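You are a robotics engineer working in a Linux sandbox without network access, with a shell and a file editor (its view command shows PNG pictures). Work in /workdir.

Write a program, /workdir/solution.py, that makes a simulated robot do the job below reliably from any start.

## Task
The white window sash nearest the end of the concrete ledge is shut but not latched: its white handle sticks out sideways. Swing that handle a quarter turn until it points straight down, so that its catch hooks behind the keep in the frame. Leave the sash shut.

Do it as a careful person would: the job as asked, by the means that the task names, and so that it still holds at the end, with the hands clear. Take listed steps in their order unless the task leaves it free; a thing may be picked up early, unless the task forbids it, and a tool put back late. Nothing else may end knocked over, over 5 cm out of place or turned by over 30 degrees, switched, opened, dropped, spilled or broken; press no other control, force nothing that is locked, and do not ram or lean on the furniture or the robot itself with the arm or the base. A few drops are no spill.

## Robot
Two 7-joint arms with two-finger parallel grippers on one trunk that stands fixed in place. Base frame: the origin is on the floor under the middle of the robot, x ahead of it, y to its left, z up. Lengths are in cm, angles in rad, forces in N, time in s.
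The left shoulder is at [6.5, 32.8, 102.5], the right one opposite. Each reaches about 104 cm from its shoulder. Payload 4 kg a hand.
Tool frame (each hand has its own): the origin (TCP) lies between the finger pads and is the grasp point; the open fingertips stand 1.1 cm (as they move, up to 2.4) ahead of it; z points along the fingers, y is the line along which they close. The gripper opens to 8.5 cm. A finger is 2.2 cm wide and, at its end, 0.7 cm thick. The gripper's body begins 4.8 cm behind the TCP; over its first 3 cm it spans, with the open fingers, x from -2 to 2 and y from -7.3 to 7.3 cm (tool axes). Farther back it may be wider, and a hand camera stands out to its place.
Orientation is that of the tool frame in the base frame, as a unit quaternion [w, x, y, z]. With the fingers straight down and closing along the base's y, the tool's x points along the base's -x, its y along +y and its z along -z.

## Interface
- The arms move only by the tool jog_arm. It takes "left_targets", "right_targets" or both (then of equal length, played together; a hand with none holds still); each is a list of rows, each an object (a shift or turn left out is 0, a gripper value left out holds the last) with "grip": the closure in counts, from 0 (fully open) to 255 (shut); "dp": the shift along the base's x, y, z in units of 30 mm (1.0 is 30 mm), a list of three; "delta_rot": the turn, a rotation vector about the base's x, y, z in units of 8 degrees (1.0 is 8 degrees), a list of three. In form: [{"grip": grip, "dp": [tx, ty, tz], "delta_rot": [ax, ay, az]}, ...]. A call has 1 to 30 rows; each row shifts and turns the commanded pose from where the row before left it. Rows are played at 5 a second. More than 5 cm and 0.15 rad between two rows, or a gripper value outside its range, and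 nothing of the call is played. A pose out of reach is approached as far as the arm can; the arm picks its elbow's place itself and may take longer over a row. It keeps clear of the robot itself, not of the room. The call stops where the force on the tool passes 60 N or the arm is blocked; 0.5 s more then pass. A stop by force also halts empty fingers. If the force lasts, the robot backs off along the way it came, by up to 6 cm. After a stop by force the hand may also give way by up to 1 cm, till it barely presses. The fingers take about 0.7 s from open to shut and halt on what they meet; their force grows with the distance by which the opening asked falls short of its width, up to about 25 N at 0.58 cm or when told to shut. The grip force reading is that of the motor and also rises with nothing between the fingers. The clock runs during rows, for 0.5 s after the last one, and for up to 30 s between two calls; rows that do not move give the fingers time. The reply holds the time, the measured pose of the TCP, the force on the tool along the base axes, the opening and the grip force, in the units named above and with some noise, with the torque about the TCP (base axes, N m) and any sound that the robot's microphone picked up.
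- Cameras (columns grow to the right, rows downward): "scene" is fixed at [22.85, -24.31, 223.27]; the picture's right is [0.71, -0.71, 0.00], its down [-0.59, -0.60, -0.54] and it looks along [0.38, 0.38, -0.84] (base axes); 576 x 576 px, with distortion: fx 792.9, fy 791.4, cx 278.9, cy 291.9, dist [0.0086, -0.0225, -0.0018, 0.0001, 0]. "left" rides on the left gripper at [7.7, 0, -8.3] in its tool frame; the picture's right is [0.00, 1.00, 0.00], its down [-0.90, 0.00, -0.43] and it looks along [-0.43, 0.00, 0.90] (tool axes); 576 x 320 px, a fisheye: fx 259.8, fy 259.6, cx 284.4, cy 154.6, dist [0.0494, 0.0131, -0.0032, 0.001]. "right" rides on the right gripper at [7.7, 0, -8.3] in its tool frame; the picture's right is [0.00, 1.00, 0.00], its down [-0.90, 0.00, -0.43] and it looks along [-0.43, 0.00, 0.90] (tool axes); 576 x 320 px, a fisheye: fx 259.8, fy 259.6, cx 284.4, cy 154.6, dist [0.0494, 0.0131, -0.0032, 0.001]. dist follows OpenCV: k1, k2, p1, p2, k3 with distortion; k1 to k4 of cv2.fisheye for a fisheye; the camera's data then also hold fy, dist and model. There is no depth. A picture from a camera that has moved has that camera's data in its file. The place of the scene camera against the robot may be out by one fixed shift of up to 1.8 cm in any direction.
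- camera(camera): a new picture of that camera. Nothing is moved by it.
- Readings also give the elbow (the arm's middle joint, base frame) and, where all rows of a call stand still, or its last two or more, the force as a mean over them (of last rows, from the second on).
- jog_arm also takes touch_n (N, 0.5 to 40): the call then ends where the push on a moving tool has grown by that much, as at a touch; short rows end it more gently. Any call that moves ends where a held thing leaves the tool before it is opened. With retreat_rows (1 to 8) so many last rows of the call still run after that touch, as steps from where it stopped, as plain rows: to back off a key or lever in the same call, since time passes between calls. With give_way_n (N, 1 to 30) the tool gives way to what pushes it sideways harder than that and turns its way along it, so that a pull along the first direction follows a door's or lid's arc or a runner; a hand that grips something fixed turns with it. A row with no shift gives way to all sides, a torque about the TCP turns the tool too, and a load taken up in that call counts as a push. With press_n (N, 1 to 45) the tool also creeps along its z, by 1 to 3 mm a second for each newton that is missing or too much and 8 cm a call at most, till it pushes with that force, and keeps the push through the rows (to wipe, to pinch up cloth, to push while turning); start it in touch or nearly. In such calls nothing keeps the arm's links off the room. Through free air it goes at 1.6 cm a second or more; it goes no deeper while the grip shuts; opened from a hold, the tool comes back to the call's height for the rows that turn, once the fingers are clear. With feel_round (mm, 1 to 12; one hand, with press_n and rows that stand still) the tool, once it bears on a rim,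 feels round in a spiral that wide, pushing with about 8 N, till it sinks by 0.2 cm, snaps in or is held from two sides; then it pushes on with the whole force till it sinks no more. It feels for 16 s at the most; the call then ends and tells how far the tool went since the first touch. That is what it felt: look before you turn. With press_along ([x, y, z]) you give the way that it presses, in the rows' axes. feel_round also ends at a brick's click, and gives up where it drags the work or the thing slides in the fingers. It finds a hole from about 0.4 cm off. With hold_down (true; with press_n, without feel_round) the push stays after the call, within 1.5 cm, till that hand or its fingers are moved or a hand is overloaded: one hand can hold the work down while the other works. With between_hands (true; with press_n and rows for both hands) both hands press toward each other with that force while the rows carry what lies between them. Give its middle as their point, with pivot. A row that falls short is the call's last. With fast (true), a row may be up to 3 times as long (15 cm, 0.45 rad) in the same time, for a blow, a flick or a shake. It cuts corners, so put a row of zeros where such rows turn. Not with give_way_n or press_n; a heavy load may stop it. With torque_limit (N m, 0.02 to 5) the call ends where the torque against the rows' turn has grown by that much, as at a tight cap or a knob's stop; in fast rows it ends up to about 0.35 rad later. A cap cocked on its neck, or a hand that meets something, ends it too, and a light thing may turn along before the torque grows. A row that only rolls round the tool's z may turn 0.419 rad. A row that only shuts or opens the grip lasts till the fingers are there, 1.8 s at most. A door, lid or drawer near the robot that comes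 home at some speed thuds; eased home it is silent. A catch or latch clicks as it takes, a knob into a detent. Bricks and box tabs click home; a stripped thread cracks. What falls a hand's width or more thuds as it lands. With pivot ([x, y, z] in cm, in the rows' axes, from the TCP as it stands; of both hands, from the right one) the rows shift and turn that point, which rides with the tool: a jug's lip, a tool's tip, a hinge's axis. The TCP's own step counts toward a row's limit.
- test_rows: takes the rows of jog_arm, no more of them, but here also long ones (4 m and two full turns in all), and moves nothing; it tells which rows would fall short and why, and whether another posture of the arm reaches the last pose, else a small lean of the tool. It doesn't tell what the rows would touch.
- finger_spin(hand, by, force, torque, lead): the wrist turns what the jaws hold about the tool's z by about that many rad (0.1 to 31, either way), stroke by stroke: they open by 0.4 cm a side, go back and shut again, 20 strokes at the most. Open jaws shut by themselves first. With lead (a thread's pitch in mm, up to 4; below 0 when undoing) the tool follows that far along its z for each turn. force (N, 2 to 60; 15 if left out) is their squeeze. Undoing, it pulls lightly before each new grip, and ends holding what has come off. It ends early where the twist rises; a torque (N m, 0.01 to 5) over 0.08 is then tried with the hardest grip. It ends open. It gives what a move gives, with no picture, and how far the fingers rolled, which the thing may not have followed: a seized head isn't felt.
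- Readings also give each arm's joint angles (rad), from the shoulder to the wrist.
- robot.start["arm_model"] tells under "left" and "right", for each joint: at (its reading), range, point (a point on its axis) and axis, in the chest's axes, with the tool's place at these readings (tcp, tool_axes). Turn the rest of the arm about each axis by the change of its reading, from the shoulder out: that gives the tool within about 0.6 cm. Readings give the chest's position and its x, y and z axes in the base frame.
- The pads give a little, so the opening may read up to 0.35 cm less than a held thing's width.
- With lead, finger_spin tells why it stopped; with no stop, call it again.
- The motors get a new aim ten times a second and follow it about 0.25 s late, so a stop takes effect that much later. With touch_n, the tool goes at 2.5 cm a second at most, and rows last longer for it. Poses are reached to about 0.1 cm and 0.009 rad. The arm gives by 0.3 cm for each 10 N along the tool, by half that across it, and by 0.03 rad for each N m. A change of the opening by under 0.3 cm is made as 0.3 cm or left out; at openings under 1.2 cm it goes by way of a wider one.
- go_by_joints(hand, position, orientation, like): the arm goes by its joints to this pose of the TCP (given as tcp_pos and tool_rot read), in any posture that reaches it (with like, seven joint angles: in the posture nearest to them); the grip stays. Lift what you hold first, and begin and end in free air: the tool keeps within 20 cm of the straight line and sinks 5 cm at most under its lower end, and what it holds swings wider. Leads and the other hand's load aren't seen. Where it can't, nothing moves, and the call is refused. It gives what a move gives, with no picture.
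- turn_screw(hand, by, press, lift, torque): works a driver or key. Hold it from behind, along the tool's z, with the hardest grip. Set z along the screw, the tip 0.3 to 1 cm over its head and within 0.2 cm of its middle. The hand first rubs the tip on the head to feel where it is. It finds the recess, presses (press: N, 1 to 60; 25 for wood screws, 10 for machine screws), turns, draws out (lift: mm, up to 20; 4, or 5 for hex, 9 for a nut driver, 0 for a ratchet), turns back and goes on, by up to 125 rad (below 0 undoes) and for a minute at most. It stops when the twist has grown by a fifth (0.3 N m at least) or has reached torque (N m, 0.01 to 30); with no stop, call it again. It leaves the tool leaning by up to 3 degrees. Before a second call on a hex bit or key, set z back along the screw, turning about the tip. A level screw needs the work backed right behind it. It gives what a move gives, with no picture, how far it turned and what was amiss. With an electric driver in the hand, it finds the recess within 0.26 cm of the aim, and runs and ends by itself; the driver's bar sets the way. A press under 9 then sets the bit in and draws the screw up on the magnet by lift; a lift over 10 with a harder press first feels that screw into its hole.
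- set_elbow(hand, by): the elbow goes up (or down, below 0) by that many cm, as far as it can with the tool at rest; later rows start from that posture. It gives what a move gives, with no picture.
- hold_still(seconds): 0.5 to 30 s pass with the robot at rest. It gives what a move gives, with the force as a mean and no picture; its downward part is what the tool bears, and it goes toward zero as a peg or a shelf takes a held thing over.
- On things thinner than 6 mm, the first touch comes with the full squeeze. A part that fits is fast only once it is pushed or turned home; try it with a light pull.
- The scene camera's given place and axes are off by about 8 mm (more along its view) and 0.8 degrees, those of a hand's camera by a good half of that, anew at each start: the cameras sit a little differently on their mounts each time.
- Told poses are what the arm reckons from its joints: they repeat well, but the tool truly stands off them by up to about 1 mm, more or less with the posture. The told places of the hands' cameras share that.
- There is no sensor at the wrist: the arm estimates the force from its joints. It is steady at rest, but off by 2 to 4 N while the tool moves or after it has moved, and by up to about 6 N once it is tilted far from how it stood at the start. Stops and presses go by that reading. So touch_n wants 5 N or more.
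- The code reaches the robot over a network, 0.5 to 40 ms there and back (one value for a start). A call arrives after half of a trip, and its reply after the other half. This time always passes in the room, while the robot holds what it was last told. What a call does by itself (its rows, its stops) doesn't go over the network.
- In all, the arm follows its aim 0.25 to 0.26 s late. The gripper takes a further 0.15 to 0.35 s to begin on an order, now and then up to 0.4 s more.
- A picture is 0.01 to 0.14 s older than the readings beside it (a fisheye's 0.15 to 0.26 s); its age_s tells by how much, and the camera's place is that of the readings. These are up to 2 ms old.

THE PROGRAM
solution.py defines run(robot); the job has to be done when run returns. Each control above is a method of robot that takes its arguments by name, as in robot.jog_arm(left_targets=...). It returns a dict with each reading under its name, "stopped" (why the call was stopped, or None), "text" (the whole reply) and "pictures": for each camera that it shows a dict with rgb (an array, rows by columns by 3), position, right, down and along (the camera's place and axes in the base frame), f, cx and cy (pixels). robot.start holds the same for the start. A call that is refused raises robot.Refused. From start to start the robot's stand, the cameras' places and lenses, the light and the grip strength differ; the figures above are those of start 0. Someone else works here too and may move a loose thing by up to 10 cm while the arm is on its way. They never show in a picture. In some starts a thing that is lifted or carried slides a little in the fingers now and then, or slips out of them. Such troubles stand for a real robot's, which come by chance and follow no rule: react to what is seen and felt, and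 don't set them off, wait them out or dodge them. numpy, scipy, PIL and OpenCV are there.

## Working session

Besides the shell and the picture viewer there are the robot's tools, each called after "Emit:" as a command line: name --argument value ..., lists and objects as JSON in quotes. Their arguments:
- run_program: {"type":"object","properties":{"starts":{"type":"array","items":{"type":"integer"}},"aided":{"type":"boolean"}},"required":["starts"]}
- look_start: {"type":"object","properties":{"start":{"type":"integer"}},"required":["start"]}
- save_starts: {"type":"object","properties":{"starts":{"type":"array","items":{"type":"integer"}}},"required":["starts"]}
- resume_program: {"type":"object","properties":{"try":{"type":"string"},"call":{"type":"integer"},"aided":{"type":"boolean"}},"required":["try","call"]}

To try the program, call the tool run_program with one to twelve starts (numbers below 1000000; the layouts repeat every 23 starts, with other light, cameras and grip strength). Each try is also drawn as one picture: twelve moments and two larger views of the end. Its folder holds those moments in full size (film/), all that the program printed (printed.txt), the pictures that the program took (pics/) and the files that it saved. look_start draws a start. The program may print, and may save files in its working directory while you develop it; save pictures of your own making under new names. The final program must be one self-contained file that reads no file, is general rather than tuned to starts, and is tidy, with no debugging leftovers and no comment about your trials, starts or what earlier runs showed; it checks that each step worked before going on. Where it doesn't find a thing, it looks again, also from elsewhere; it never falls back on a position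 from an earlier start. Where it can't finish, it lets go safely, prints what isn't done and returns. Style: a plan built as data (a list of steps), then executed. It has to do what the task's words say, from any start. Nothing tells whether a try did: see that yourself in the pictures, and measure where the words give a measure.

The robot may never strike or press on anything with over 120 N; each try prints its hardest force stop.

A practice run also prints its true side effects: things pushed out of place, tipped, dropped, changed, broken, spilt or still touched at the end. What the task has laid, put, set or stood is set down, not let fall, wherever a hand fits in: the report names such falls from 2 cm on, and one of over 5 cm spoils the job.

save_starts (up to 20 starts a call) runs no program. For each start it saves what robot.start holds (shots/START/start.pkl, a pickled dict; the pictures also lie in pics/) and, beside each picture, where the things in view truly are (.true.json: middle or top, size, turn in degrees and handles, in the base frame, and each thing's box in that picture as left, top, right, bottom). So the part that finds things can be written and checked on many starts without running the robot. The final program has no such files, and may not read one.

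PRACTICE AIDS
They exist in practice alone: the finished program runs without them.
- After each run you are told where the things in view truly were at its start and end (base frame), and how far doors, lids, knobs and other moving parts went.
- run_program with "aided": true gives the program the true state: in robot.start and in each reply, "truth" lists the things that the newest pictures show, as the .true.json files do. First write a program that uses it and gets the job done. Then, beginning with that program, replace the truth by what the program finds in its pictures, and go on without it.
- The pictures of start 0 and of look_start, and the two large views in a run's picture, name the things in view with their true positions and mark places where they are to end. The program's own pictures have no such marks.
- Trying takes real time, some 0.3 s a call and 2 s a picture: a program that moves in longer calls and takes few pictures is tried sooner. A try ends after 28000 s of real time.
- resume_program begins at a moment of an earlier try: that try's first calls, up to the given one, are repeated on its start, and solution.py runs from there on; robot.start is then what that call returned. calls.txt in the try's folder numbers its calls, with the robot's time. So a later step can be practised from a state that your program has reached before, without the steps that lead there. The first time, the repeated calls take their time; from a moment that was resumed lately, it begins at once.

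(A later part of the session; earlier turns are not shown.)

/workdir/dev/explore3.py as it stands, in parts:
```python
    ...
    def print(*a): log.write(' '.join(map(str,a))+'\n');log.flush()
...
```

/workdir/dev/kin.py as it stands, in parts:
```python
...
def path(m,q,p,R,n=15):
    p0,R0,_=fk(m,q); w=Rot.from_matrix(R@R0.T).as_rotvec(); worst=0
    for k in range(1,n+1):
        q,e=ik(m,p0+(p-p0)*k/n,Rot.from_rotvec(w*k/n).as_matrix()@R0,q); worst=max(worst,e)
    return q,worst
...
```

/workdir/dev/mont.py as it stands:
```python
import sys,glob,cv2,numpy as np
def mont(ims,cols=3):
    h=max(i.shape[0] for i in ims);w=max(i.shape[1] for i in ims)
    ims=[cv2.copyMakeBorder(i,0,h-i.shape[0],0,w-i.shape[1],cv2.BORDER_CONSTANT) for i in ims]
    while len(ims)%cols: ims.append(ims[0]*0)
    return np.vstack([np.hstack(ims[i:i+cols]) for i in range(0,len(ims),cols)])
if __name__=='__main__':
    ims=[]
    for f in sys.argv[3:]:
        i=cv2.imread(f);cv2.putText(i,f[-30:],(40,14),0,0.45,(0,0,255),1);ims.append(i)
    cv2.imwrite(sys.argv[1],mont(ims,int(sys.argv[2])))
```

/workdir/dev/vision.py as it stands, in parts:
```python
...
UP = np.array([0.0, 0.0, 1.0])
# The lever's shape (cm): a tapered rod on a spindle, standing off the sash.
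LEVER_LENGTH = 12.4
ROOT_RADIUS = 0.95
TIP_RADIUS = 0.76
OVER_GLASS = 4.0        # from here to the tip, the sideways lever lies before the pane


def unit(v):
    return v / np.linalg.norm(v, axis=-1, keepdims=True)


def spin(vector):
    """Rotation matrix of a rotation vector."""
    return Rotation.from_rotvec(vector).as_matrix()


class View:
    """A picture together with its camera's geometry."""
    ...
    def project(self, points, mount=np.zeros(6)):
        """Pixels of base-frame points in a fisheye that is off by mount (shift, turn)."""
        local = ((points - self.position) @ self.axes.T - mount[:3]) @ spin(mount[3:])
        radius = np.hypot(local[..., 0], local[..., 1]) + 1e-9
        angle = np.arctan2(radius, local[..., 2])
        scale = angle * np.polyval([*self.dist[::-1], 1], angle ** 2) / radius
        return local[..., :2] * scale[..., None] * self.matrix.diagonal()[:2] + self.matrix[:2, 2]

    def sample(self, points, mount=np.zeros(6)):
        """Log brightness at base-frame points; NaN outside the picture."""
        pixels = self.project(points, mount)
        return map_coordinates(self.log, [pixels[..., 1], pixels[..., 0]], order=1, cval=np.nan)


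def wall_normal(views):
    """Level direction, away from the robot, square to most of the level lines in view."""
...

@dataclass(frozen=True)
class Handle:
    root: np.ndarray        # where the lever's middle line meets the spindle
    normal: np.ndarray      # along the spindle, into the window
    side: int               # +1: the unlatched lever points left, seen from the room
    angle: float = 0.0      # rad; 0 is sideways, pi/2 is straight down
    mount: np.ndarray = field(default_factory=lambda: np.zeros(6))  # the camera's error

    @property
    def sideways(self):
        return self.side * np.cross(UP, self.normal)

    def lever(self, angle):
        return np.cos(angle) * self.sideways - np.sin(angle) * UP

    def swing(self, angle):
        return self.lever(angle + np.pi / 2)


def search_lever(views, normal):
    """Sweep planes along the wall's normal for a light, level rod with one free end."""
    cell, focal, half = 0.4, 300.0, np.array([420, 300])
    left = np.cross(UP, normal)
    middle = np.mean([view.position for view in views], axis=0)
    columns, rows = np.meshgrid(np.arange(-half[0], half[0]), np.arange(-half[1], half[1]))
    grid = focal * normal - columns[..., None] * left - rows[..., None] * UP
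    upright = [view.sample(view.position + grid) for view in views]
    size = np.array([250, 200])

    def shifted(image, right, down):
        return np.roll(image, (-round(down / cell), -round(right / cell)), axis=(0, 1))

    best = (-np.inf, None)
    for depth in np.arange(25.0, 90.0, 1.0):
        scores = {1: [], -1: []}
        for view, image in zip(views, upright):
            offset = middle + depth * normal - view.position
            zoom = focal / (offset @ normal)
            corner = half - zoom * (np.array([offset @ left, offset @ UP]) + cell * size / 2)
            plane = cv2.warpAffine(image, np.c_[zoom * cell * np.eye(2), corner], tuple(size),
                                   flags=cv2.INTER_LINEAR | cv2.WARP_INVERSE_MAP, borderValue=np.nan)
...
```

View /workdir/pics/a.png

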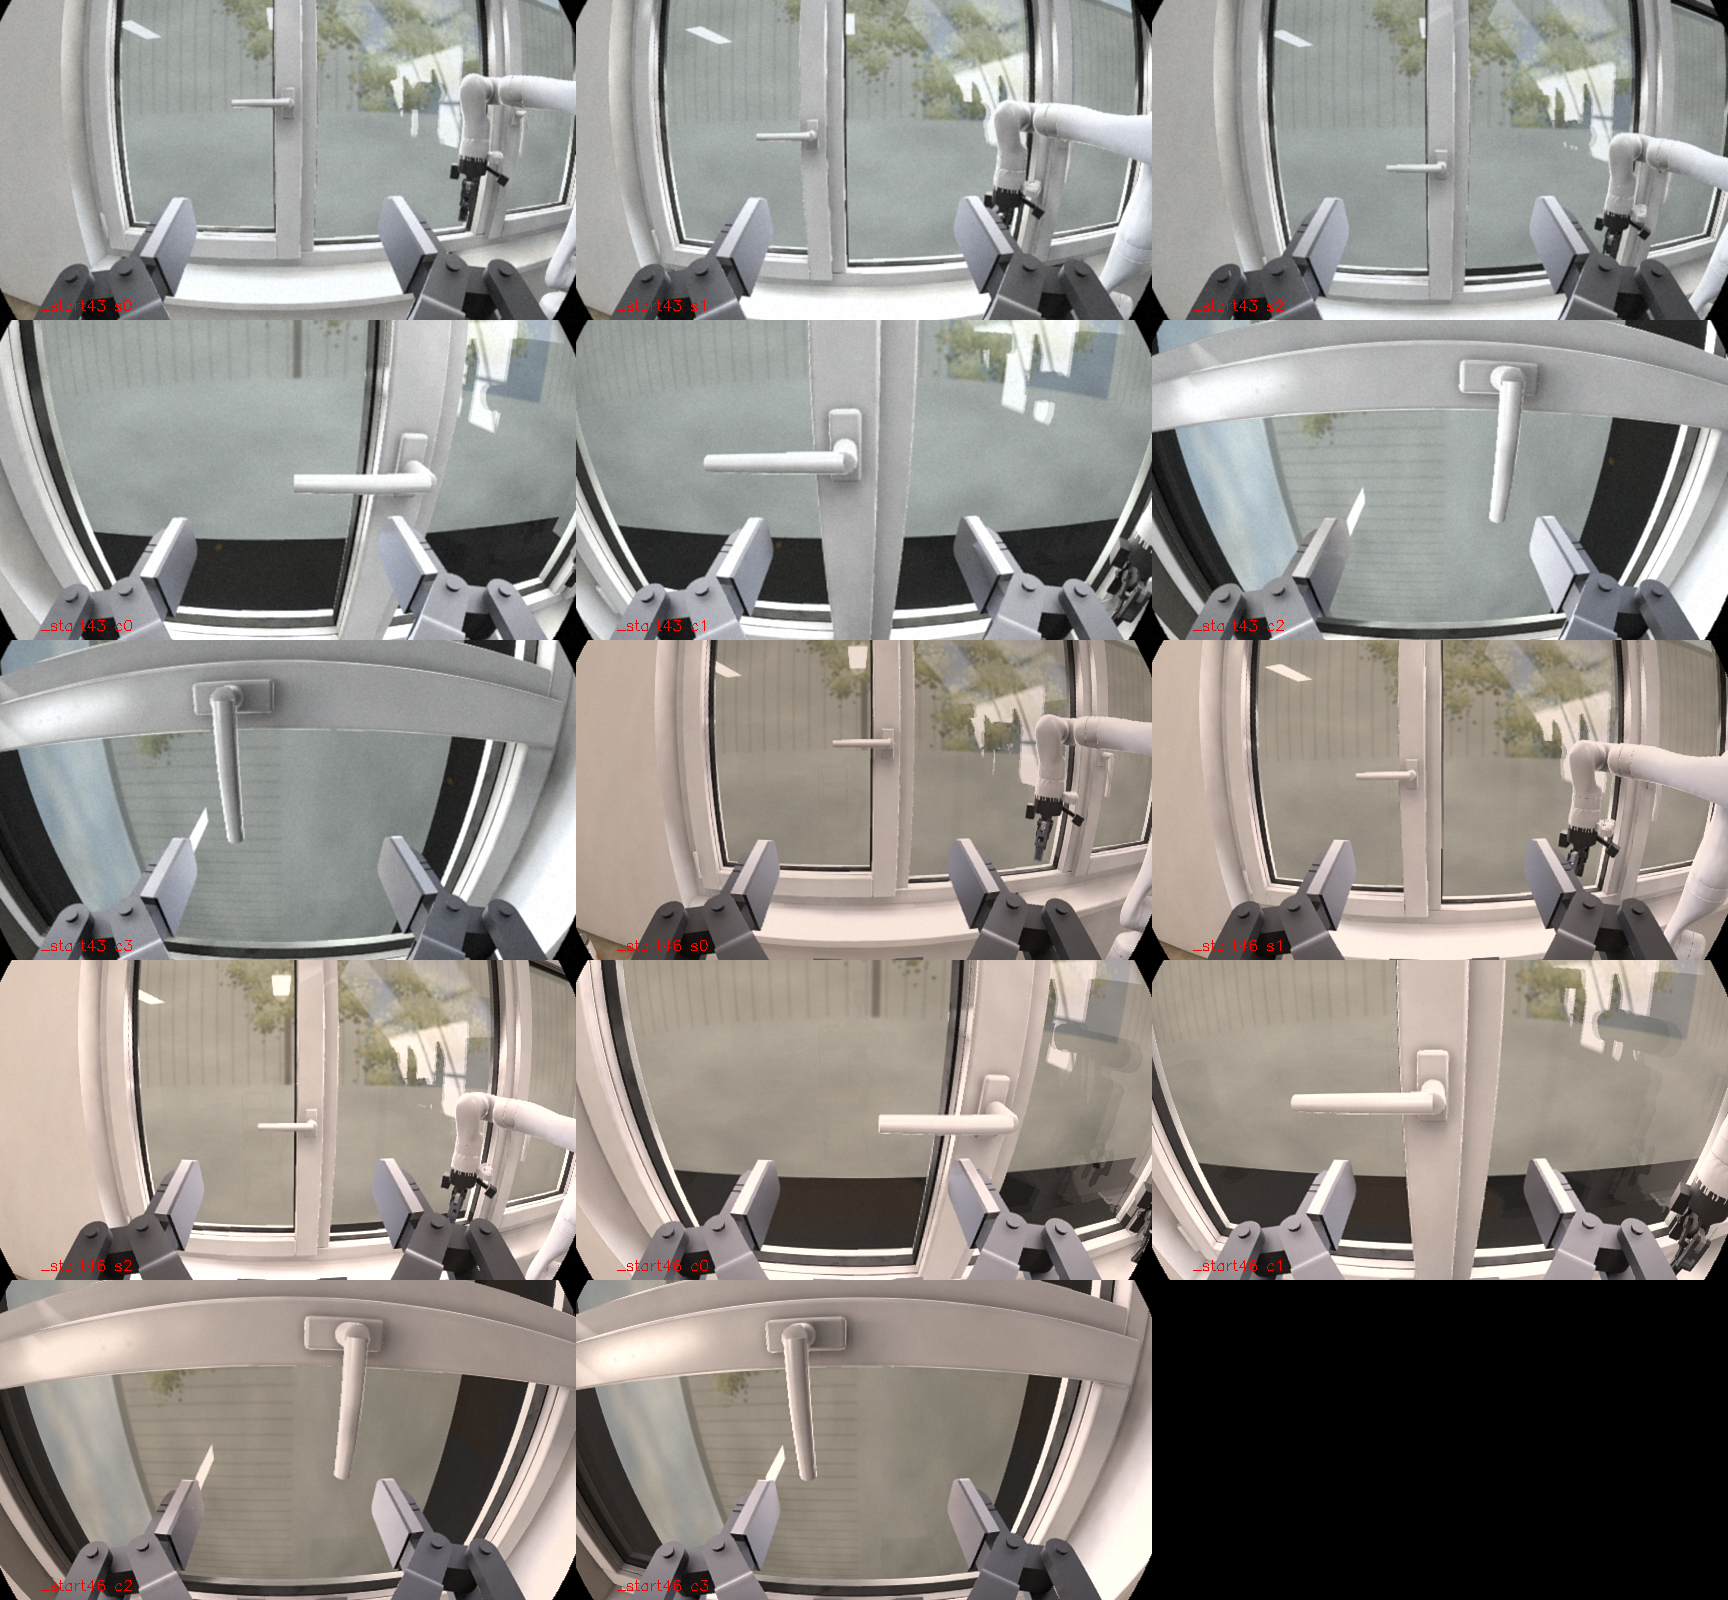

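View /workdir/pics/b.png

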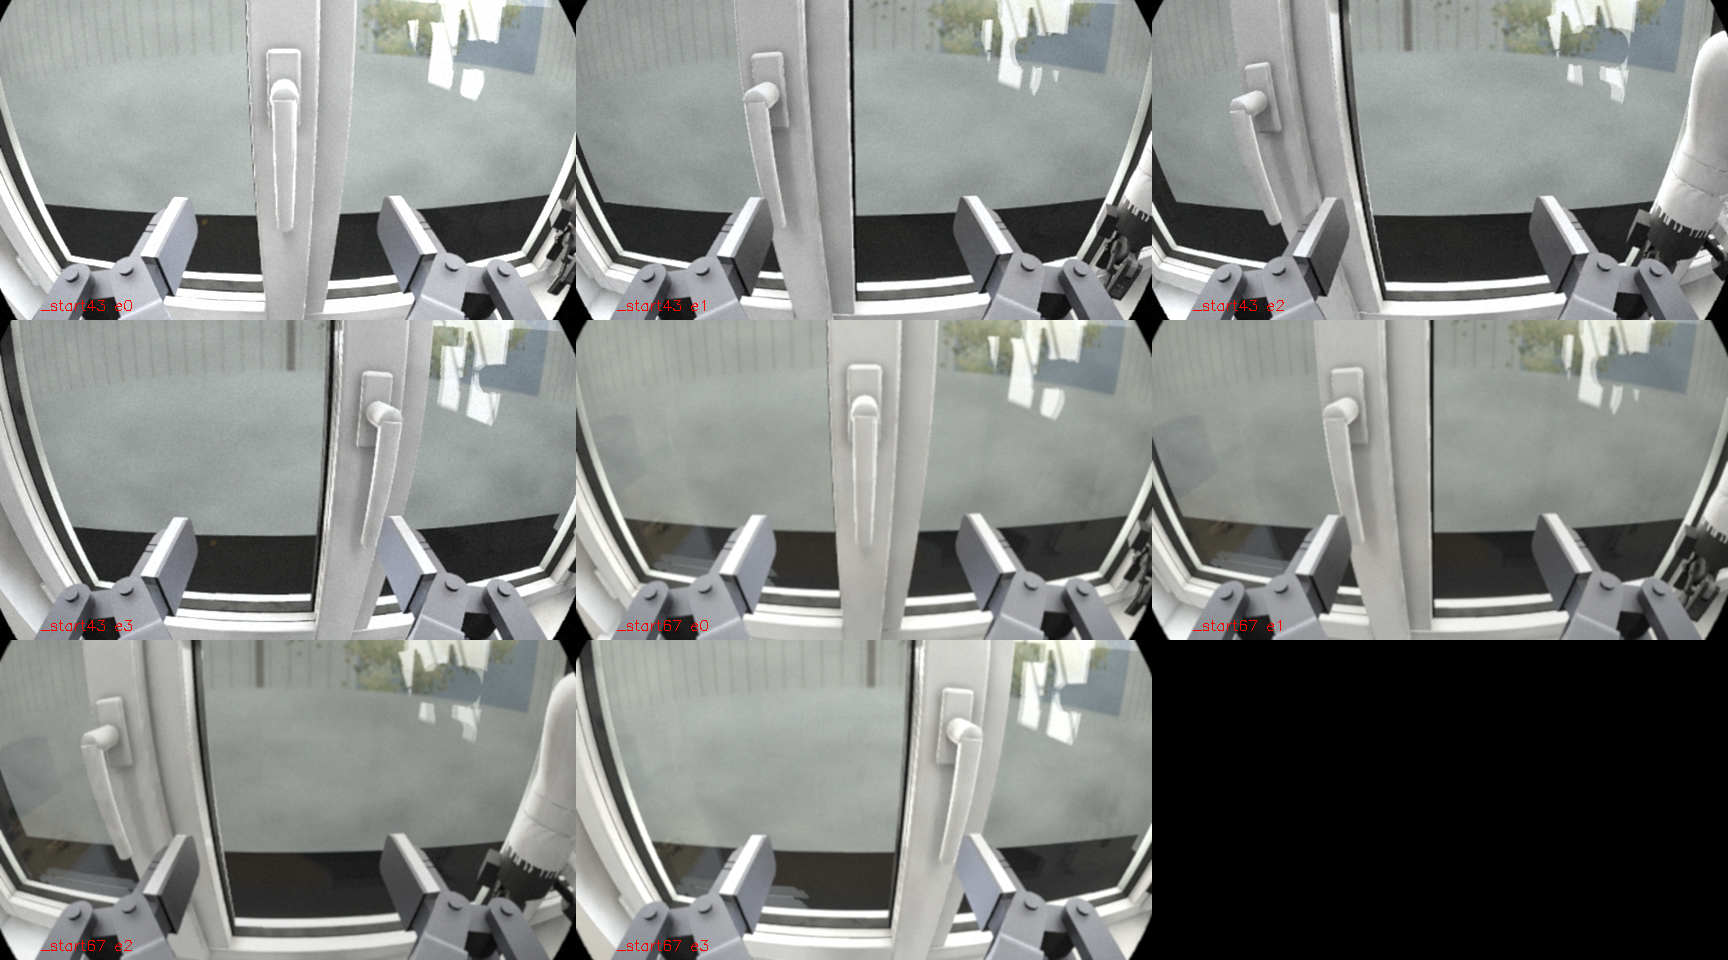

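```bash
cd /workdir && cp dev/vision.py dev/vision_old.py && python - <<'EOF'
src=open('dev/vision_old.py').read()
head=src[:src.index('@dataclass(frozen=True)')]
tail='''@dataclass(frozen=True)
class Handle:
    """Where the handle is believed to be."""

    root: np.ndarray        # where the lever's middle line meets the spindle
    normal: np.ndarray      # along the spindle, into the window
    angle: float = 0.0      # rad; 0 is sideways, pi/2 is straight down
    mount: np.ndarray = field(default_factory=lambda: np.zeros(6))  # the hand camera's error

    @property
    def left(self):
        return np.cross(UP, self.normal)

    @property
    def lever(self):
        return np.cos(self.angle) * self.left - np.sin(self.angle) * UP

    @property
    def swing(self):
        return np.cross(self.lever, self.normal)

    def point(self, station):
        """The lever's middle, so many cm from the spindle."""
        return self.root + np.multiply.outer(station, self.lever)

    def across(self, view):
        """The direction from one long edge of the lever to the other, as a view sees them."""
        return unit(np.cross(self.lever, self.root - view.position))


def search_lever(views, normal):
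    """Sweep planes along the wall's normal for a light, level rod with a free end.

    Returns the best candidate and its contrast."""
    cell, focal, half, size = 0.4, 300.0, np.array([420, 300]), np.array([250, 200])
    left = np.cross(UP, normal)
    middle = np.mean([view.position for view in views], axis=0)
    columns, rows = np.meshgrid(np.arange(-half[0], half[0]), np.arange(-half[1], half[1]))
    grid = focal * normal - columns[..., None] * left - rows[..., None] * UP
    upright = [view.sample(view.position + grid) for view in views]

    def shifted(image, right, down):
        return np.roll(image, (-round(down / cell), -round(right / cell)), axis=(0, 1))

    def tip_contrast(view, image, centre):
        offset = centre - view.position
        zoom = focal / (offset @ normal)
        corner = half - zoom * (np.array([offset @ left, offset @ UP]) + cell * size / 2)
        plane = cv2.warpAffine(image, np.c_[zoom * cell * np.eye(2), corner], tuple(size),
                               flags=cv2.INTER_LINEAR | cv2.WARP_INVERSE_MAP, borderValue=np.nan)
        plane = cv2.sepFilter2D(plane, -1, np.ones(5) / 5, np.ones(3) / 3)
        rod = plane - np.maximum(shifted(plane, 0, -1.6), shifted(plane, 0, 1.6))
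        parts = [shifted(rod, inward, 0) for inward in (1.2, 3.2, 5.2, 7.2)]
        parts.append(shifted(plane, 1.2, 0) - shifted(plane, -1.2, 0))
        return (np.min(parts, axis=0) + np.mean(parts, axis=0)) / 2

    best, best_contrast = None, -np.inf
    for depth in np.arange(25.0, 90.0):
        centre = middle + depth * normal
        seen = [tip_contrast(view, image, centre) for view, image in zip(views, upright)]
        contrast = np.nan_to_num((np.min(seen, axis=0) + np.mean(seen, axis=0)) / 2, nan=-1)
        row, column = np.unravel_index(np.argmax(contrast), contrast.shape)
        if contrast[row, column] > best_contrast:
            right, down = cell * (np.array([column, row]) - size / 2)
            best = Handle(centre - (right + LEVER_LENGTH) * left - down * UP, normal)
            best_contrast = contrast[row, column]
    return best, best_contrast


def slopes(view, points, direction, offsets, mount):
    """Brightness gradient along a direction at each offset, as a mean over the points."""
    profile = view.sample(points[:, None] + np.outer(offsets, direction), mount).mean(axis=0)
    step = offsets[1] - offsets[0]
    return np.nan_to_num(gaussian_filter1d(profile, EDGE_BLUR / step, order=1) / step)


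def edge_slopes(view, handle, stations, offsets):
    """The gradient across each long edge of the lever, were it displaced by the offsets."""
    across = handle.across(view)
    flank = np.outer(np.interp(stations, [0, LEVER_LENGTH], [ROOT_RADIUS, TIP_RADIUS]), across)
    return [slopes(view, handle.point(stations) + side * flank, across, offsets, handle.mount)
            for side in (-1, 1)]


def sightings(view, handle, reach):
    """Places of the sideways lever in a view, sought within reach of where it is expected.

    Each is (station, offset from the lever's middle, pixel, picture direction that it fixes)."""
    offsets = np.arange(-reach, reach, 0.02)
    across = handle.across(view)
    found, shifts = [], []

    def note(station, offset, direction, shift):
        point = handle.point(station) + offset + shift * direction
        pixel, beside = view.project(np.array([point, point + 0.1 * direction]), handle.mount)
        found.append((station, offset, pixel, unit(beside - pixel)))

    for stations in np.linspace(OVER_GLASS, LEVER_LENGTH - 0.8, 48).reshape(4, -1):
        rising, falling = edge_slopes(view, handle, stations, offsets)
        shifts.append(offsets[np.argmax(rising - falling)])
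        note(stations.mean(), np.zeros(3), across, shifts[-1])
    # The outline ends at the rim of the tip's face that seems to stand farthest out.
    sight = handle.point(LEVER_LENGTH) - view.position
    rim = unit(np.cross(across, handle.lever))
    rim *= -TIP_RADIUS * np.sign(rim @ sight) * np.sign(handle.lever @ sight)
    end = handle.point(LEVER_LENGTH) + rim + np.outer(np.median(shifts) + np.linspace(-0.2, 0.2, 5), across)
    note(LEVER_LENGTH, rim, handle.lever,
         offsets[np.argmin(slopes(view, end, handle.lever, offsets, handle.mount))])
    return found


def fit_handle(views, handle):
    """Fit the lever's place and the camera's mounting error to close views of the lever.

    Returns the handle and the share of the sightings that agree with it."""

    def varied(values):
        return replace(handle, root=values[:3], angle=values[3], mount=values[4:])

    def misfit(values, seen):
        guess = varied(values)
        errors = [(view.project(guess.point(station) + offset, guess.mount) - pixel) @ direction
                  for view, (station, offset, pixel, direction) in seen]
        return np.r_[errors, guess.mount / MOUNT_SPREAD]

    for reach in (3.0, 1.5, 0.6):
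        seen = [(view, place) for view in views for place in sightings(view, handle, reach)]
        result = least_squares(misfit, np.r_[handle.root, handle.angle, handle.mount],
                               args=(seen,), loss="soft_l1", x_scale="jac")
        handle = varied(result.x)
    return handle, result.fun[:len(seen)]


def read_lever(views, handle):
    """The lever's present angle and how far the sash has come ajar, by the lever's outline."""
    stations = np.linspace(2.0, LEVER_LENGTH - 0.8, 40)
    offsets = np.arange(-3.0, 3.0, 0.03)
    ajar, aside = [grid.ravel() for grid in np.meshgrid(np.arange(-1, 4, 0.05), np.arange(-0.4, 0.41, 0.05))]
    candidates = []
    for angle in np.radians(np.arange(-10, 100.1, 0.5)):
        guess = replace(handle, angle=angle)
        moves = np.outer(aside, guess.swing) - np.outer(ajar, guess.normal)
        strength = 0
        for view in views:
            edges = gaussian_filter1d(np.abs(edge_slopes(view, guess, stations, offsets)), 2)
            strength += np.sqrt(np.interp(moves @ guess.across(view), offsets, np.sqrt(edges.prod(axis=0))))
        best = np.argmax(strength)
        candidates.append((strength[best] / len(views), angle, ajar[best], aside[best]))
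    return candidates
'''
head=head.replace("OVER_GLASS = 4.0        # from here to the tip, the sideways lever lies before the pane\n","OVER_GLASS = 5.0        # from here to the tip, the sideways lever lies before the pane\nEDGE_BLUR = 0.05\nMOUNT_SPREAD = np.array([0.3, 0.3, 0.5, 0.006, 0.006, 0.006])\n")
open('dev/vision.py','w').write(head+tail)
EOF
cat > dev/t2.py <<'EOF'
import sys,glob,pickle,time
sys.path.insert(0,'/workdir/dev')
from vision import *
from multiprocessing import Pool
np.set_printoptions(precision=2,suppress=True,linewidth=200)
az=lambda n:np.degrees(np.arctan2(n[1],n[0]))+45
N=np.array([1,-1,0])/2**.5;u=np.cross(UP,N)
def one(d):
    t,shots=pickle.load(open(d+'/shots.pkl','rb'));P=pickle.load(open(d+'/startpics.pkl','rb'))
    V={tag:View(p) for tag,p,_ in shots}
    S=[V[k] for k in ('s0','s1','s2')]
    n=wall_normal(S+[View(p) for p in P.values()])
    h,sc=search_lever(S,n)
    err=lambda h:np.array([u,N,UP])@(h.root-(np.array(t['pivot'])-4.3*N))
    t0=time.time();f,res=fit_handle([V[k] for k in ('c0','c1','c2','c3')],h);t1=time.time()
    c=np.array(read_lever([V[k] for k in ('e0','e1','e3')],f));b=c[c[:,0].argmax()];far=c[np.abs(c[:,1]-b[1])>0.1,0].max()
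    t2=time.time()
    c=np.array(read_lever([V[k] for k in ('c0','c1','c2')],f));b2=c[c[:,0].argmax()];far2=c[np.abs(c[:,1]-b2[1])>0.1,0].max()
    return f'{d[-7:]} az {az(n):.2f} sc {sc:.2f} {err(h)} fit {err(f)} {np.degrees(f.angle):.1f} res {np.sqrt(np.mean(res**2)):.2f} {np.abs(res).max():.1f} m {f.mount[:3]} {np.degrees(f.mount[3:])} | {b[0]:.2f}/{far:.2f} {np.degrees(b[1]):.1f} {b[2:]} | {b2[0]:.2f}/{far2:.2f} {np.degrees(b2[1]):.1f} {b2[2:]} {t1-t0:.1f} {t2-t1:.1f}',err(f)
with Pool(4) as p: R=p.map(one,sorted(glob.glob('/workdir/runs/009*')+glob.glob('/workdir/runs/012*')))
for r in R: print(r[0])
E=np.array([r[1] for r in R]);print(E.mean(0),E.std(0))
EOF
nproc; OMP_NUM_THREADS=1 python dev/t2.py
```

```text
2
_start1 az 0.40 sc 0.25 [ 0.04 -0.41  0.69] fit [-0.57 -0.2  -0.2 ] -0.7 res 0.29 0.7 m [0.3  0.27 0.31] [-0.13  0.05 -0.22] | 0.91/0.44 90.0 [ 0.1 -0.4] | 1.00/0.62 -0.5 [ 0. -0.] 0.6 2.3
start10 az -0.20 sc 0.20 [-0.49  1.62 -0.04] fit [ 1.22  3.53 -1.01] -0.3 res 1.31 4.9 m [-0.25 -0.58 -0.56] [ 0.19  0.02 -0.5 ] | 0.60/0.45 88.0 [-0.8 -0.4] | 0.82/0.61 0.5 [ 0.15 -0.2 ] 0.7 2.3
start11 az -0.20 sc 0.22 [-1.24  0.88  0.33] fit [-0.59  0.84 -0.15] -0.4 res 0.33 0.7 m [-0.15 -0.24 -0.28] [ 0.09 -0.18  0.11] | 0.92/0.43 90.0 [ 0.2 -0.4] | 1.02/0.60 -0.5 [-0.05  0.05] 0.5 2.4
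start12 az -0.10 sc 0.26 [-0.9  -0.4   0.35] fit [-0.49 -0.01 -0.24] -0.5 res 0.25 0.5 m [-0.14 -0.02 -0.03] [ 0.   -0.12 -0.13] | 0.98/0.48 89.5 [ 0.2  -0.25] | 1.07/0.64 -0.5 [ 0. -0.] 0.4 2.5
start23 az -0.60 sc 0.22 [-0.03  0.71  0.29] fit [-0.39  0.46 -0.1 ] -0.4 res 0.40 0.8 m [ 0.43 -0.01 -0.02] [ 0.    0.08 -0.12] | 1.01/0.44 90.0 [ 0.15 -0.35] | 1.00/0.61 0.0 [ 0.05 -0.05] 0.5 2.4
start29 az -0.20 sc 0.24 [ 0.46 -0.14  0.74] fit [-0.42  0.   -0.14] -0.8 res 0.49 1.0 m [0.93 0.1  0.13] [-0.06  0.1  -0.14] | 0.99/0.45 90.0 [ 0.05 -0.4 ] | 0.98/0.61 -0.5 [ 0.05 -0.05] 0.5 2.3
_start4 az -0.20 sc 0.22 [-0.49 -0.19  1.11] fit [-0.53  0.01 -0.15] -0.2 res 0.28 0.7 m [-0.02  0.47  0.44] [-0.17 -0.03 -0.08] | 0.92/0.42 90.0 [ 0.25 -0.4 ] | 0.90/0.61 0.0 [ 0. -0.] 0.6 2.3
_start5 az -0.00 sc 0.19 [ 0.68 -0.41 -0.05] fit [-0.45 -0.42 -0.3 ] -0.8 res 0.24 0.5 m [0.4  0.11 0.14] [-0.08  0.17  0.13] | 1.02/0.45 89.5 [ 0.15 -0.4 ] | 1.10/0.61 -0.5 [ 0.05 -0.05] 0.5 2.5
_start6 az 0.50 sc 0.22 [-0.54  0.66  0.3 ] fit [ 1.29  3.77 -1.2 ] 0.3 res 0.63 1.8 m [ 0.11 -0.21 -0.26] [ 0.12  0.28 -1.67] | 0.62/0.47 89.5 [-0.65 -0.4 ] | 0.95/0.65 0.5 [ 0.35 -0.2 ] 0.8 2.5
_start7 az -0.00 sc 0.20 [0.89 0.69 0.29] fit [-0.39 -0.28 -0.17] -0.3 res 0.46 1.1 m [0.57 0.29 0.32] [-0.11  0.03 -0.19] | 1.03/0.47 90.5 [ 0.2  -0.35] | 1.06/0.62 0.0 [-0.2   0.05] 0.6 2.1
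_start8 az 0.40 sc 0.23 [-0.09 -0.19  0.33] fit [-0.47  0.72 -0.2 ] -0.5 res 0.31 0.7 m [ 0.42 -0.07 -0.09] [ 0.02  0.09 -0.12] | 0.94/0.46 90.0 [ 0.2  -0.35] | 1.02/0.60 -0.5 [ 0. -0.] 0.6 2.5
_start9 az 0.20 sc 0.21 [-0.09 -0.24  0.74] fit [-0.57  0.04 -0.18] -0.6 res 0.33 0.7 m [0.19 0.2  0.24] [-0.12  0.05  0.03] | 0.99/0.42 90.0 [ 0.15 -0.4 ] | 0.99/0.62 -0.5 [ 0. -0.] 0.7 2.2
start38 az 0.10 sc 0.24 [-0.83 -1.3   0.8 ] fit [-0.53 -0.33 -0.04] -0.5 res 0.54 1.2 m [ 0.01 -0.04 -0.04] [ 0.02 -0.16  0.02] | 1.05/0.48 89.5 [ 0.3 -0.4] | 0.99/0.66 -0.5 [ 0.35 -0.15] 0.5 2.4
start43 az 0.60 sc 0.20 [-0.43 -1.4   0.71] fit [ 1.39  3.15 -0.91] -0.3 res 0.69 2.3 m [-0.04 -0.17 -0.22] [ 0.16 -0.14 -0.54] | 0.56/0.44 91.0 [1.7 0.4] | 0.93/0.63 0.0 [ 0.   -0.05] 0.3 1.5
start46 az -0.10 sc 0.25 [-0.32 -0.29  0.74] fit [-0.33  0.43 -0.17] -0.6 res 0.44 1.4 m [-0.01 -0.04 -0.06] [-0.01 -0.04  0.22] | 1.02/0.44 89.5 [ 0.15 -0.25] | 1.00/0.65 0.0 [ 0.4  -0.25] 0.5 2.5
start52 az 0.30 sc 0.19 [ 0.06 -1.18  0.32] fit [-0.42  0.44 -0.19] -0.4 res 0.30 0.7 m [ 0.65 -0.09 -0.12] [ 0.02  0.07 -0.06] | 0.87/0.42 90.0 [ 0.3 -0.3] | 0.90/0.58 -0.5 [ 0.1 -0. ] 0.9 2.4
start60 az 0.50 sc 0.26 [-0.31 -1.35  1.13] fit [-0.35  0.23 -0.26] -0.9 res 0.36 1.0 m [0.06 0.24 0.29] [-0.13 -0.02  0.02] | 1.01/0.46 89.5 [ 0.25 -0.3 ] | 1.12/0.64 -1.0 [ 0.05 -0.  ] 0.5 1.3
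start61 az 0.60 sc 0.22 [-1.5  -1.31  0.32] fit [-0.5  -0.18 -0.39] -1.0 res 0.45 1.1 m [-0.28  0.12  0.14] [-0.09 -0.23  0.2 ] | 1.04/0.44 89.5 [ 0.35 -0.3 ] | 1.00/0.64 -0.5 [ 0.5 -0.3] 0.3 1.0
start67 az 0.20 sc 0.21 [-0.56 -1.29  1.5 ] fit [-0.18 -0.01 -0.  ] -0.8 res 1.54 4.8 m [-0.35  0.28  0.32] [-0.13 -0.11  0.11] | 0.92/0.45 89.5 [ 0.2  -0.35] | 0.84/0.58 -0.5 [ 0.15 -0.15] 0.3 1.1
start74 az -0.10 sc 0.20 [-0.02  0.79 -0.04] fit [ 0.47  3.59 -0.46] -0.0 res 1.14 3.3 m [-0.07 -0.87 -0.56] [ 0.22  0.05 -0.77] | 0.72/0.43 90.5 [3.95 0.2 ] | 0.84/0.63 1.0 [ 0.25 -0.3 ] 0.3 1.1
[-0.14  0.79 -0.32] [0.64 1.4  0.32]
```

```bash
cd /workdir && cat > dev/t3.py <<'EOF'
import sys,glob,pickle,time
sys.path.insert(0,'/workdir/dev')
from vision import *
from mont import mont
N=np.array([1,-1,0])/2**.5;u=np.cross(UP,N)
ims=[]
for d in sys.argv[1:]:
    t,shots=pickle.load(open(d+'/shots.pkl','rb'))
    h=Handle(np.array(t['pivot'])-4.3*N,N)
    for tag,p,_ in shots:
        if tag[0]!='c':continue
        v=View(p);s=np.arange(14.5,-2,-0.04);o=np.arange(-2.5,2.5,0.04)
        px=v.project(h.point(s)[None]+o[:,None,None]*h.across(v)).astype(np.float32)
        im=cv2.remap(p['rgb'],px[...,0],px[...,1],cv2.INTER_CUBIC)[...,::-1].copy()
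        cv2.putText(im,d[-4:]+tag,(2,12),0,0.4,(0,0,255))
        for x in (0,12.4): cv2.drawMarker(im,(int((14.5-x)/0.04),62),(0,0,255),markerSize=8)
        ims.append(im)
cv2.imwrite('/workdir/pics/a.png',mont(ims,4))
EOF
python dev/t3.py runs/009_start{10,6,12,1,5} runs/012_start{43,74,67,38,61}
```

```text
(no output)
```

View /workdir/pics/a.png

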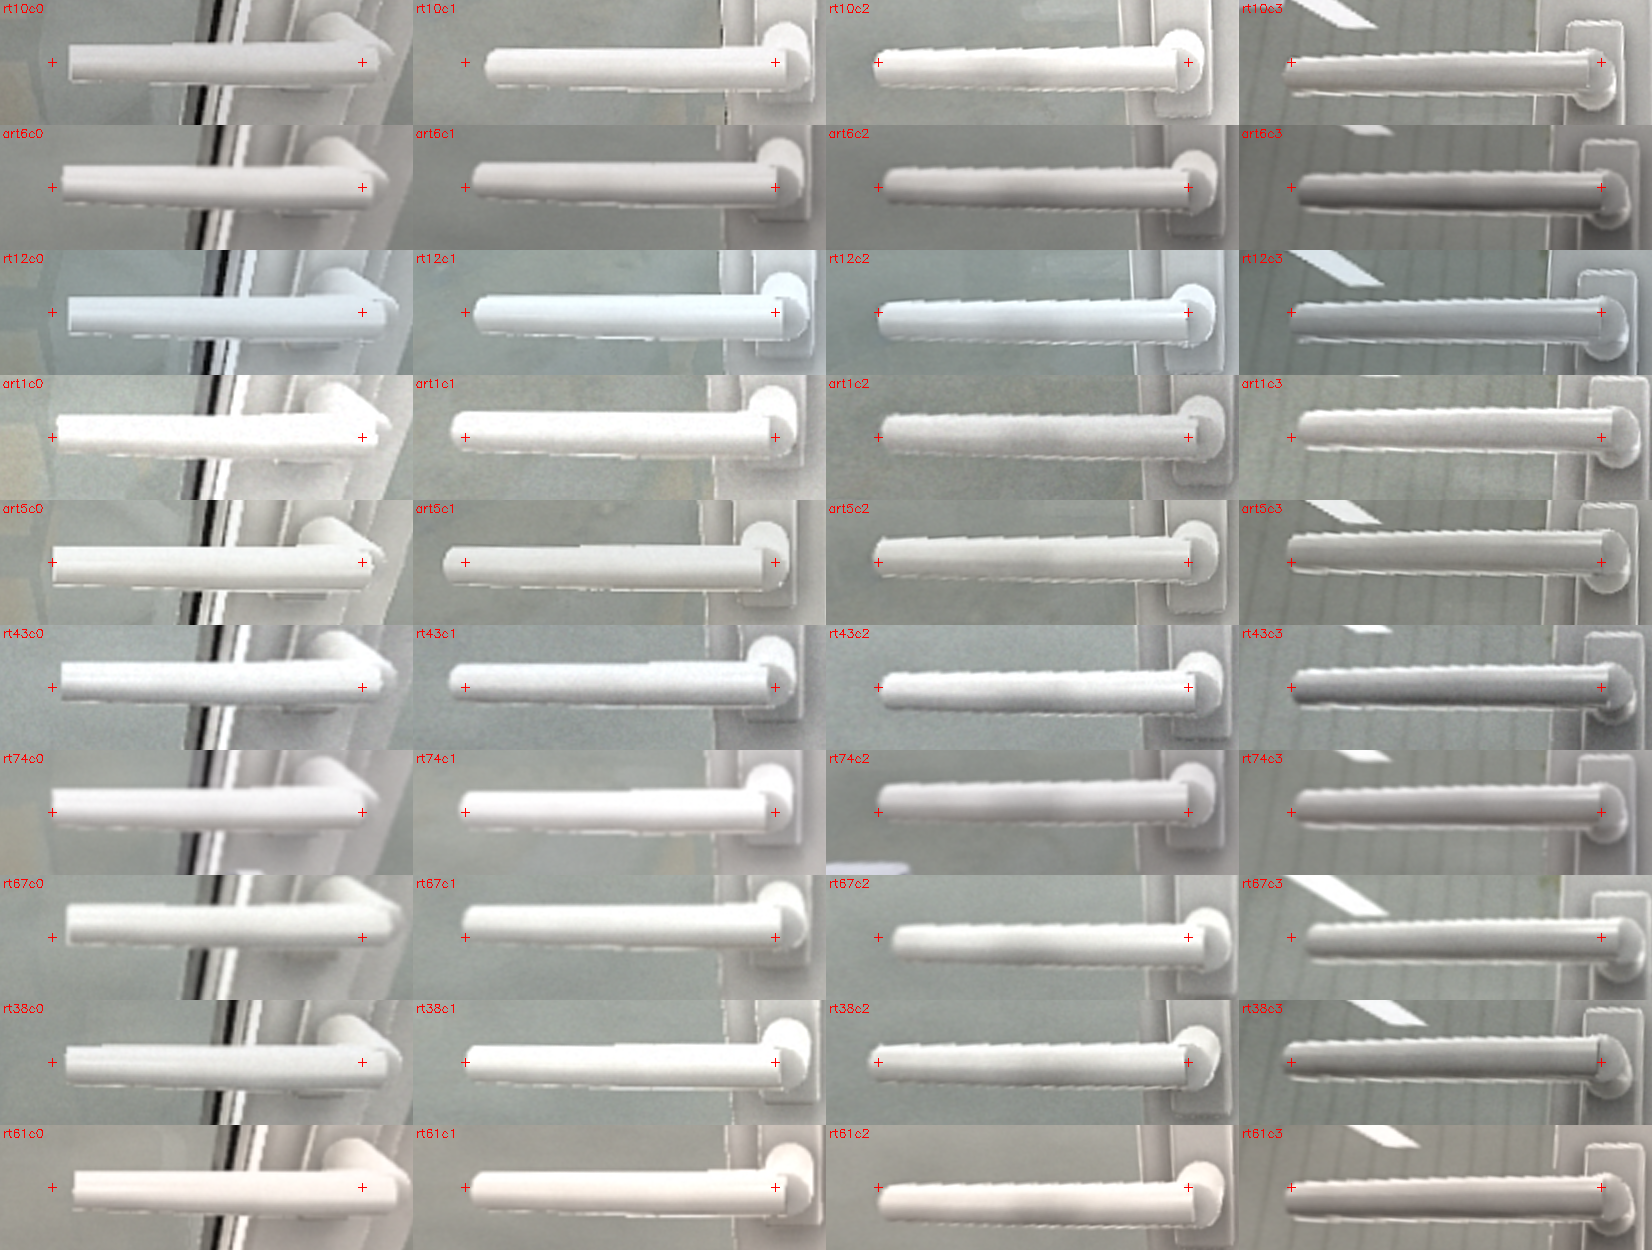

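```bash
cd /workdir && cat > dev/sim.py <<'EOF'
import sys,pickle
sys.path.insert(0,'/workdir/dev')
from vision import *
np.set_printoptions(precision=2,suppress=True,linewidth=200)
N=np.array([1,-1,0])/2**.5;u=np.cross(UP,N)
t,shots=pickle.load(open('/workdir/runs/009_start1/shots.pkl','rb'))
p0=shots[0][1]
fr=lambda x,z:np.c_[x,np.cross(z,x),z]
def view(roll,dip,a,c,back=11,yaw=0):
    R0=spin(-N*np.radians(roll))@fr(-u,N)
    T=spin(UP*np.radians(yaw))@spin(u*np.radians(dip));R=T@R0
    pos=a*u+T@(c*UP-back*N)
    p=dict(p0,position=pos+R@[7.7,0,-8.3],right=R@[0,1,0],down=R@unit(np.array([-.9,0,-.43])),along=R@unit(np.array([-.43,0,.9])))
    return View(p)
def ev(vs):
    h=Handle(np.zeros(3),N);J=[]
    V=[view(*v) for v in vs]
    def f(x):
        g=replace(h,root=x[:3],angle=x[3],mount=x[4:]);e=[]
        for v in V:
            for s,d,w in [(5.8,h.across(v),1/0.9),(7.3,h.across(v),1/0.9),(8.8,h.across(v),1/0.9),(10.4,h.across(v),1/0.9),(12,u,1/1.0)]:
                a,b=v.project(np.array([h.point(s),h.point(s)+.1*d]));e.append(w*v.project(g.point(s),g.mount)@unit(b-a))
        return np.r_[e,x[4:]/np.array([.3,.3,.4,.007,.007,.007])]
    J=np.array([(f(np.eye(10)[i]*1e-4)-f(np.zeros(10)))/1e-4 for i in range(10)]).T
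    C=np.linalg.inv(J.T@J);B=np.array([u,N,UP])
    print(vs,np.sqrt(np.diag(B@C[:3,:3]@B.T)),'ang %.2f'%np.degrees(C[3,3]**.5))
    print('    ',[tuple(np.round(v.project(h.point(12.))).astype(int).tolist()) for v in V],[tuple(np.round(v.project(h.point(0.))).astype(int).tolist()) for v in V])
ev([(90,0,13,2),(90,0,-1,0),(0,0,6,5),(0,0,6,-5)])
ev([(90,0,13,2),(90,0,-1,0),(0,0,9.5,10),(0,0,9.5,2)])
ev([(90,15,13,0),(90,-15,2,0),(0,25,9.5,0),(0,0,9.5,2)])
ev([(90,15,13,0),(90,-15,2,0),(0,20,9.5,3),(0,0,9.5,2)])
ev([(90,-15,13,0),(90,20,2,0),(0,30,9.5,0),(0,0,9.5,2)])
ev([(90,-15,4,0),(90,20,12,0),(0,0,9.5,10),(0,0,9.5,2)])
ev([(90,-15,4,2),(90,20,12,-2),(0,20,9.5,2),(0,0,9.5,2)])
ev([(90,-15,4,0,30),(90,-15,4,0),(90,20,12,0),(0,20,9.5,2),(0,0,9.5,2)])
EOF
python dev/sim.py
```

```text
[(90, 0, 13, 2), (90, 0, -1, 0), (0, 0, 6, 5), (0, 0, 6, -5)] [0.06 0.4  0.11] ang 0.71
     [(296, 160), (137, 139), (339, 199), (230, 199)] [(427, 159), (272, 137), (352, 63), (217, 63)]
[(90, 0, 13, 2), (90, 0, -1, 0), (0, 0, 9.5, 10), (0, 0, 9.5, 2)] [0.06 0.4  0.11] ang 0.70
     [(296, 160), (137, 139), (397, 165), (308, 165)] [(427, 159), (272, 137), (417, 22), (313, 13)]
[(90, 15, 13, 0), (90, -15, 2, 0), (0, 25, 9.5, 0), (0, 0, 9.5, 2)] [0.06 0.1  0.11] ang 0.71
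     [(297, 137), (167, 138), (284, 165), (308, 165)] [(432, 139), (309, 137), (284, 13), (313, 13)]
[(90, 15, 13, 0), (90, -15, 2, 0), (0, 20, 9.5, 3), (0, 0, 9.5, 2)] [0.07 0.11 0.11] ang 0.73
     [(297, 137), (167, 138), (320, 165), (308, 165)] [(432, 139), (309, 137), (327, 14), (313, 13)]
[(90, -15, 13, 0), (90, 20, 2, 0), (0, 30, 9.5, 0), (0, 0, 9.5, 2)] [0.07 0.09 0.12] ang 0.74
     [(297, 137), (167, 138), (284, 165), (308, 165)] [(432, 139), (309, 137), (284, 13), (313, 13)]
[(90, -15, 4, 0), (90, 20, 12, 0), (0, 0, 9.5, 10), (0, 0, 9.5, 2)] [0.06 0.12 0.12] ang 0.77
     [(188, 138), (284, 137), (397, 165), (308, 165)] [(334, 138), (423, 139), (417, 22), (313, 13)]
[(90, -15, 4, 2), (90, 20, 12, -2), (0, 20, 9.5, 2), (0, 0, 9.5, 2)] [0.07 0.11 0.12] ang 0.74
     [(192, 160), (284, 113), (308, 165), (308, 165)] [(332, 160), (427, 117), (313, 13), (313, 13)]
[(90, -15, 4, 0, 30), (90, -15, 4, 0), (90, 20, 12, 0), (0, 20, 9.5, 2), (0, 0, 9.5, 2)] [0.07 0.09 0.11] ang 0.73
     [(231, 91), (188, 138), (284, 137), (308, 165), (308, 165)] [(311, 90), (334, 138), (423, 139), (313, 13), (313, 13)]
```

```bash
cd /workdir && sed -i 's/LEVER_LENGTH = 12.4/LEVER_LENGTH = 12.0/; s/np.argmax(rising - falling)/np.argmax(np.maximum(rising, 0) * np.maximum(-falling, 0))/' dev/vision.py && OMP_NUM_THREADS=1 python dev/t2.py
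```

```text
_start1 az 0.40 sc 0.25 [ 0.44 -0.42  0.69] fit [-0.17 -0.21 -0.22] -0.8 res 0.26 0.7 m [0.3  0.27 0.31] [-0.12  0.05 -0.23] | 0.91/0.43 90.0 [ 0.1 -0. ] | 1.02/0.63 -1.0 [-0.05  0.05] 0.5 2.2
start10 az -0.20 sc 0.20 [-0.09  1.62 -0.04] fit [ 0.03  0.36 -0.12] -0.8 res 0.42 0.8 m [-0.3  -0.3  -0.29] [ 0.09 -0.25  0.36] | 1.01/0.44 89.5 [0.2  0.05] | 1.05/0.63 -0.5 [-0.1 -0. ] 0.5 2.1
start11 az -0.20 sc 0.22 [-0.84  0.89  0.33] fit [-0.18  0.85 -0.14] -0.2 res 0.32 0.7 m [-0.15 -0.24 -0.28] [ 0.1  -0.19  0.05] | 0.94/0.48 90.0 [ 0.2 -0. ] | 1.03/0.62 -0.5 [-0.05  0.05] 0.4 2.1
start12 az -0.10 sc 0.26 [-0.5  -0.4   0.35] fit [-0.09 -0.01 -0.25] -0.5 res 0.25 0.5 m [-0.14 -0.02 -0.03] [ 0.   -0.12 -0.14] | 0.99/0.48 89.5 [0.2  0.15] | 1.09/0.65 -0.5 [ 0. -0.] 0.3 2.3
start23 az -0.60 sc 0.22 [0.37 0.72 0.29] fit [-0.01  0.44 -0.1 ] -0.2 res 0.34 0.7 m [ 0.45  0.   -0.  ] [ 0.01  0.08 -0.11] | 1.02/0.45 90.0 [0.15 0.05] | 1.01/0.62 -0.5 [ 0.05 -0.  ] 0.5 1.7
start29 az -0.20 sc 0.24 [ 0.86 -0.14  0.74] fit [-0.02  0.   -0.11] -0.5 res 0.42 0.9 m [0.93 0.1  0.13] [-0.05  0.11 -0.12] | 0.99/0.46 90.0 [ 0.1 -0. ] | 0.99/0.62 -0.5 [ 0. -0.] 0.5 2.1
_start4 az -0.20 sc 0.22 [-0.09 -0.19  1.11] fit [-0.13  0.   -0.18] -0.2 res 0.26 0.7 m [-0.01  0.48  0.45] [-0.16 -0.02 -0.1 ] | 0.92/0.41 90.0 [ 0.25 -0.  ] | 0.91/0.61 -0.5 [-0.05  0.05] 0.5 2.2
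_start5 az -0.00 sc 0.19 [ 1.08 -0.41 -0.05] fit [-0.05 -0.44 -0.29] -0.7 res 0.22 0.4 m [0.39 0.12 0.16] [-0.08  0.17  0.1 ] | 1.07/0.47 90.0 [ 0.1 -0.1] | 1.11/0.62 -0.5 [ 0.05 -0.05] 0.4 1.6
_start6 az 0.50 sc 0.22 [-0.14  0.66  0.3 ] fit [ 0.02  0.61 -0.51] -3.0 res 0.95 2.0 m [-0.03 -0.01 -0.01] [-0.04 -0.04 -0.12] | 0.97/0.50 89.5 [0.5 0.1] | 0.96/0.62 -0.5 [-0.2 -0.3] 0.7 1.4
_start7 az -0.00 sc 0.20 [1.29 0.69 0.29] fit [-0.01 -0.31 -0.16] -0.3 res 0.44 1.1 m [0.57 0.3  0.33] [-0.1   0.03 -0.14] | 1.03/0.49 90.5 [ 0.15 -0.  ] | 1.07/0.62 -0.5 [-0.05  0.05] 0.8 1.5
_start8 az 0.40 sc 0.23 [ 0.31 -0.19  0.33] fit [-0.07  0.72 -0.21] -0.4 res 0.29 0.7 m [ 0.43 -0.06 -0.08] [ 0.02  0.08 -0.09] | 0.94/0.45 90.0 [0.2  0.05] | 1.03/0.62 -0.5 [ 0. -0.] 0.5 2.4
_start9 az 0.20 sc 0.21 [ 0.31 -0.24  0.74] fit [-0.18  0.02 -0.23] -0.8 res 0.33 0.8 m [0.2  0.19 0.24] [-0.12  0.04  0.03] | 0.99/0.44 90.0 [ 0.15 -0.  ] | 0.99/0.63 -0.5 [ 0.15 -0.1 ] 0.4 2.3
start38 az 0.10 sc 0.24 [-0.43 -1.3   0.8 ] fit [-0.16 -0.37 -0.06] -0.3 res 0.70 2.2 m [ 0.03 -0.03 -0.03] [ 0.02 -0.15 -0.1 ] | 1.07/0.46 90.0 [ 0.2  -0.05] | 1.00/0.66 0.0 [ 0.3 -0.2] 0.5 2.0
start43 az 0.60 sc 0.20 [-0.03 -1.4   0.71] fit [ 0.68 -0.42  0.29] -1.1 res 1.96 6.0 m [-0.55 -0.1  -0.14] [-0.   -0.02  0.33] | 1.06/0.49 89.5 [0.1  0.05] | 1.02/0.60 -0.5 [-0.25 -0.1 ] 0.8 1.8
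start46 az -0.10 sc 0.25 [ 0.08 -0.29  0.74] fit [ 0.18  0.34 -0.01] -0.1 res 1.23 4.6 m [-0.12 -0.08 -0.1 ] [ 0.03 -0.07  0.35] | 1.03/0.54 89.5 [0.1  0.15] | 1.00/0.65 -0.5 [ 0.55 -0.2 ] 0.2 1.8
start52 az 0.30 sc 0.19 [ 0.46 -1.19  0.32] fit [-0.03  0.42 -0.23] -0.5 res 0.30 0.8 m [ 0.66 -0.09 -0.12] [ 0.02  0.06 -0.09] | 0.87/0.40 90.0 [0.3 0.1] | 0.92/0.59 -0.5 [ 0. -0.] 0.2 1.7
start60 az 0.50 sc 0.26 [ 0.09 -1.36  1.13] fit [ 0.05  0.21 -0.27] -1.0 res 0.34 0.8 m [0.07 0.25 0.3 ] [-0.13 -0.02  0.02] | 1.04/0.50 89.5 [0.25 0.1 ] | 1.14/0.66 -1.0 [ 0. -0.] 0.6 1.6
start61 az 0.60 sc 0.22 [-1.1  -1.31  0.32] fit [-0.13 -0.24 -0.34] -0.4 res 0.35 0.7 m [-0.24  0.15  0.17] [-0.07 -0.27  0.05] | 1.04/0.49 90.0 [0.25 0.05] | 1.01/0.65 -0.5 [ 0.35 -0.2 ] 0.3 1.0
start67 az 0.20 sc 0.21 [-0.16 -1.29  1.5 ] fit [0.21 0.05 0.01] -0.7 res 2.13 5.8 m [-0.35  0.25  0.29] [-0.15 -0.04  0.28] | 0.91/0.51 89.5 [0.25 0.05] | 0.83/0.58 -0.5 [-0.25 -0.  ] 0.6 1.4
start74 az -0.10 sc 0.20 [ 0.38  0.79 -0.04] fit [0.24 0.34 0.05] -0.2 res 1.31 3.7 m [ 0.13 -0.16 -0.2 ] [0.05 0.14 0.22] | 0.88/0.45 90.5 [0.3  0.05] | 0.84/0.59 0.0 [ 0.35 -0.2 ] 0.2 1.0
[ 0.01  0.12 -0.15] [0.2  0.38 0.16]
```

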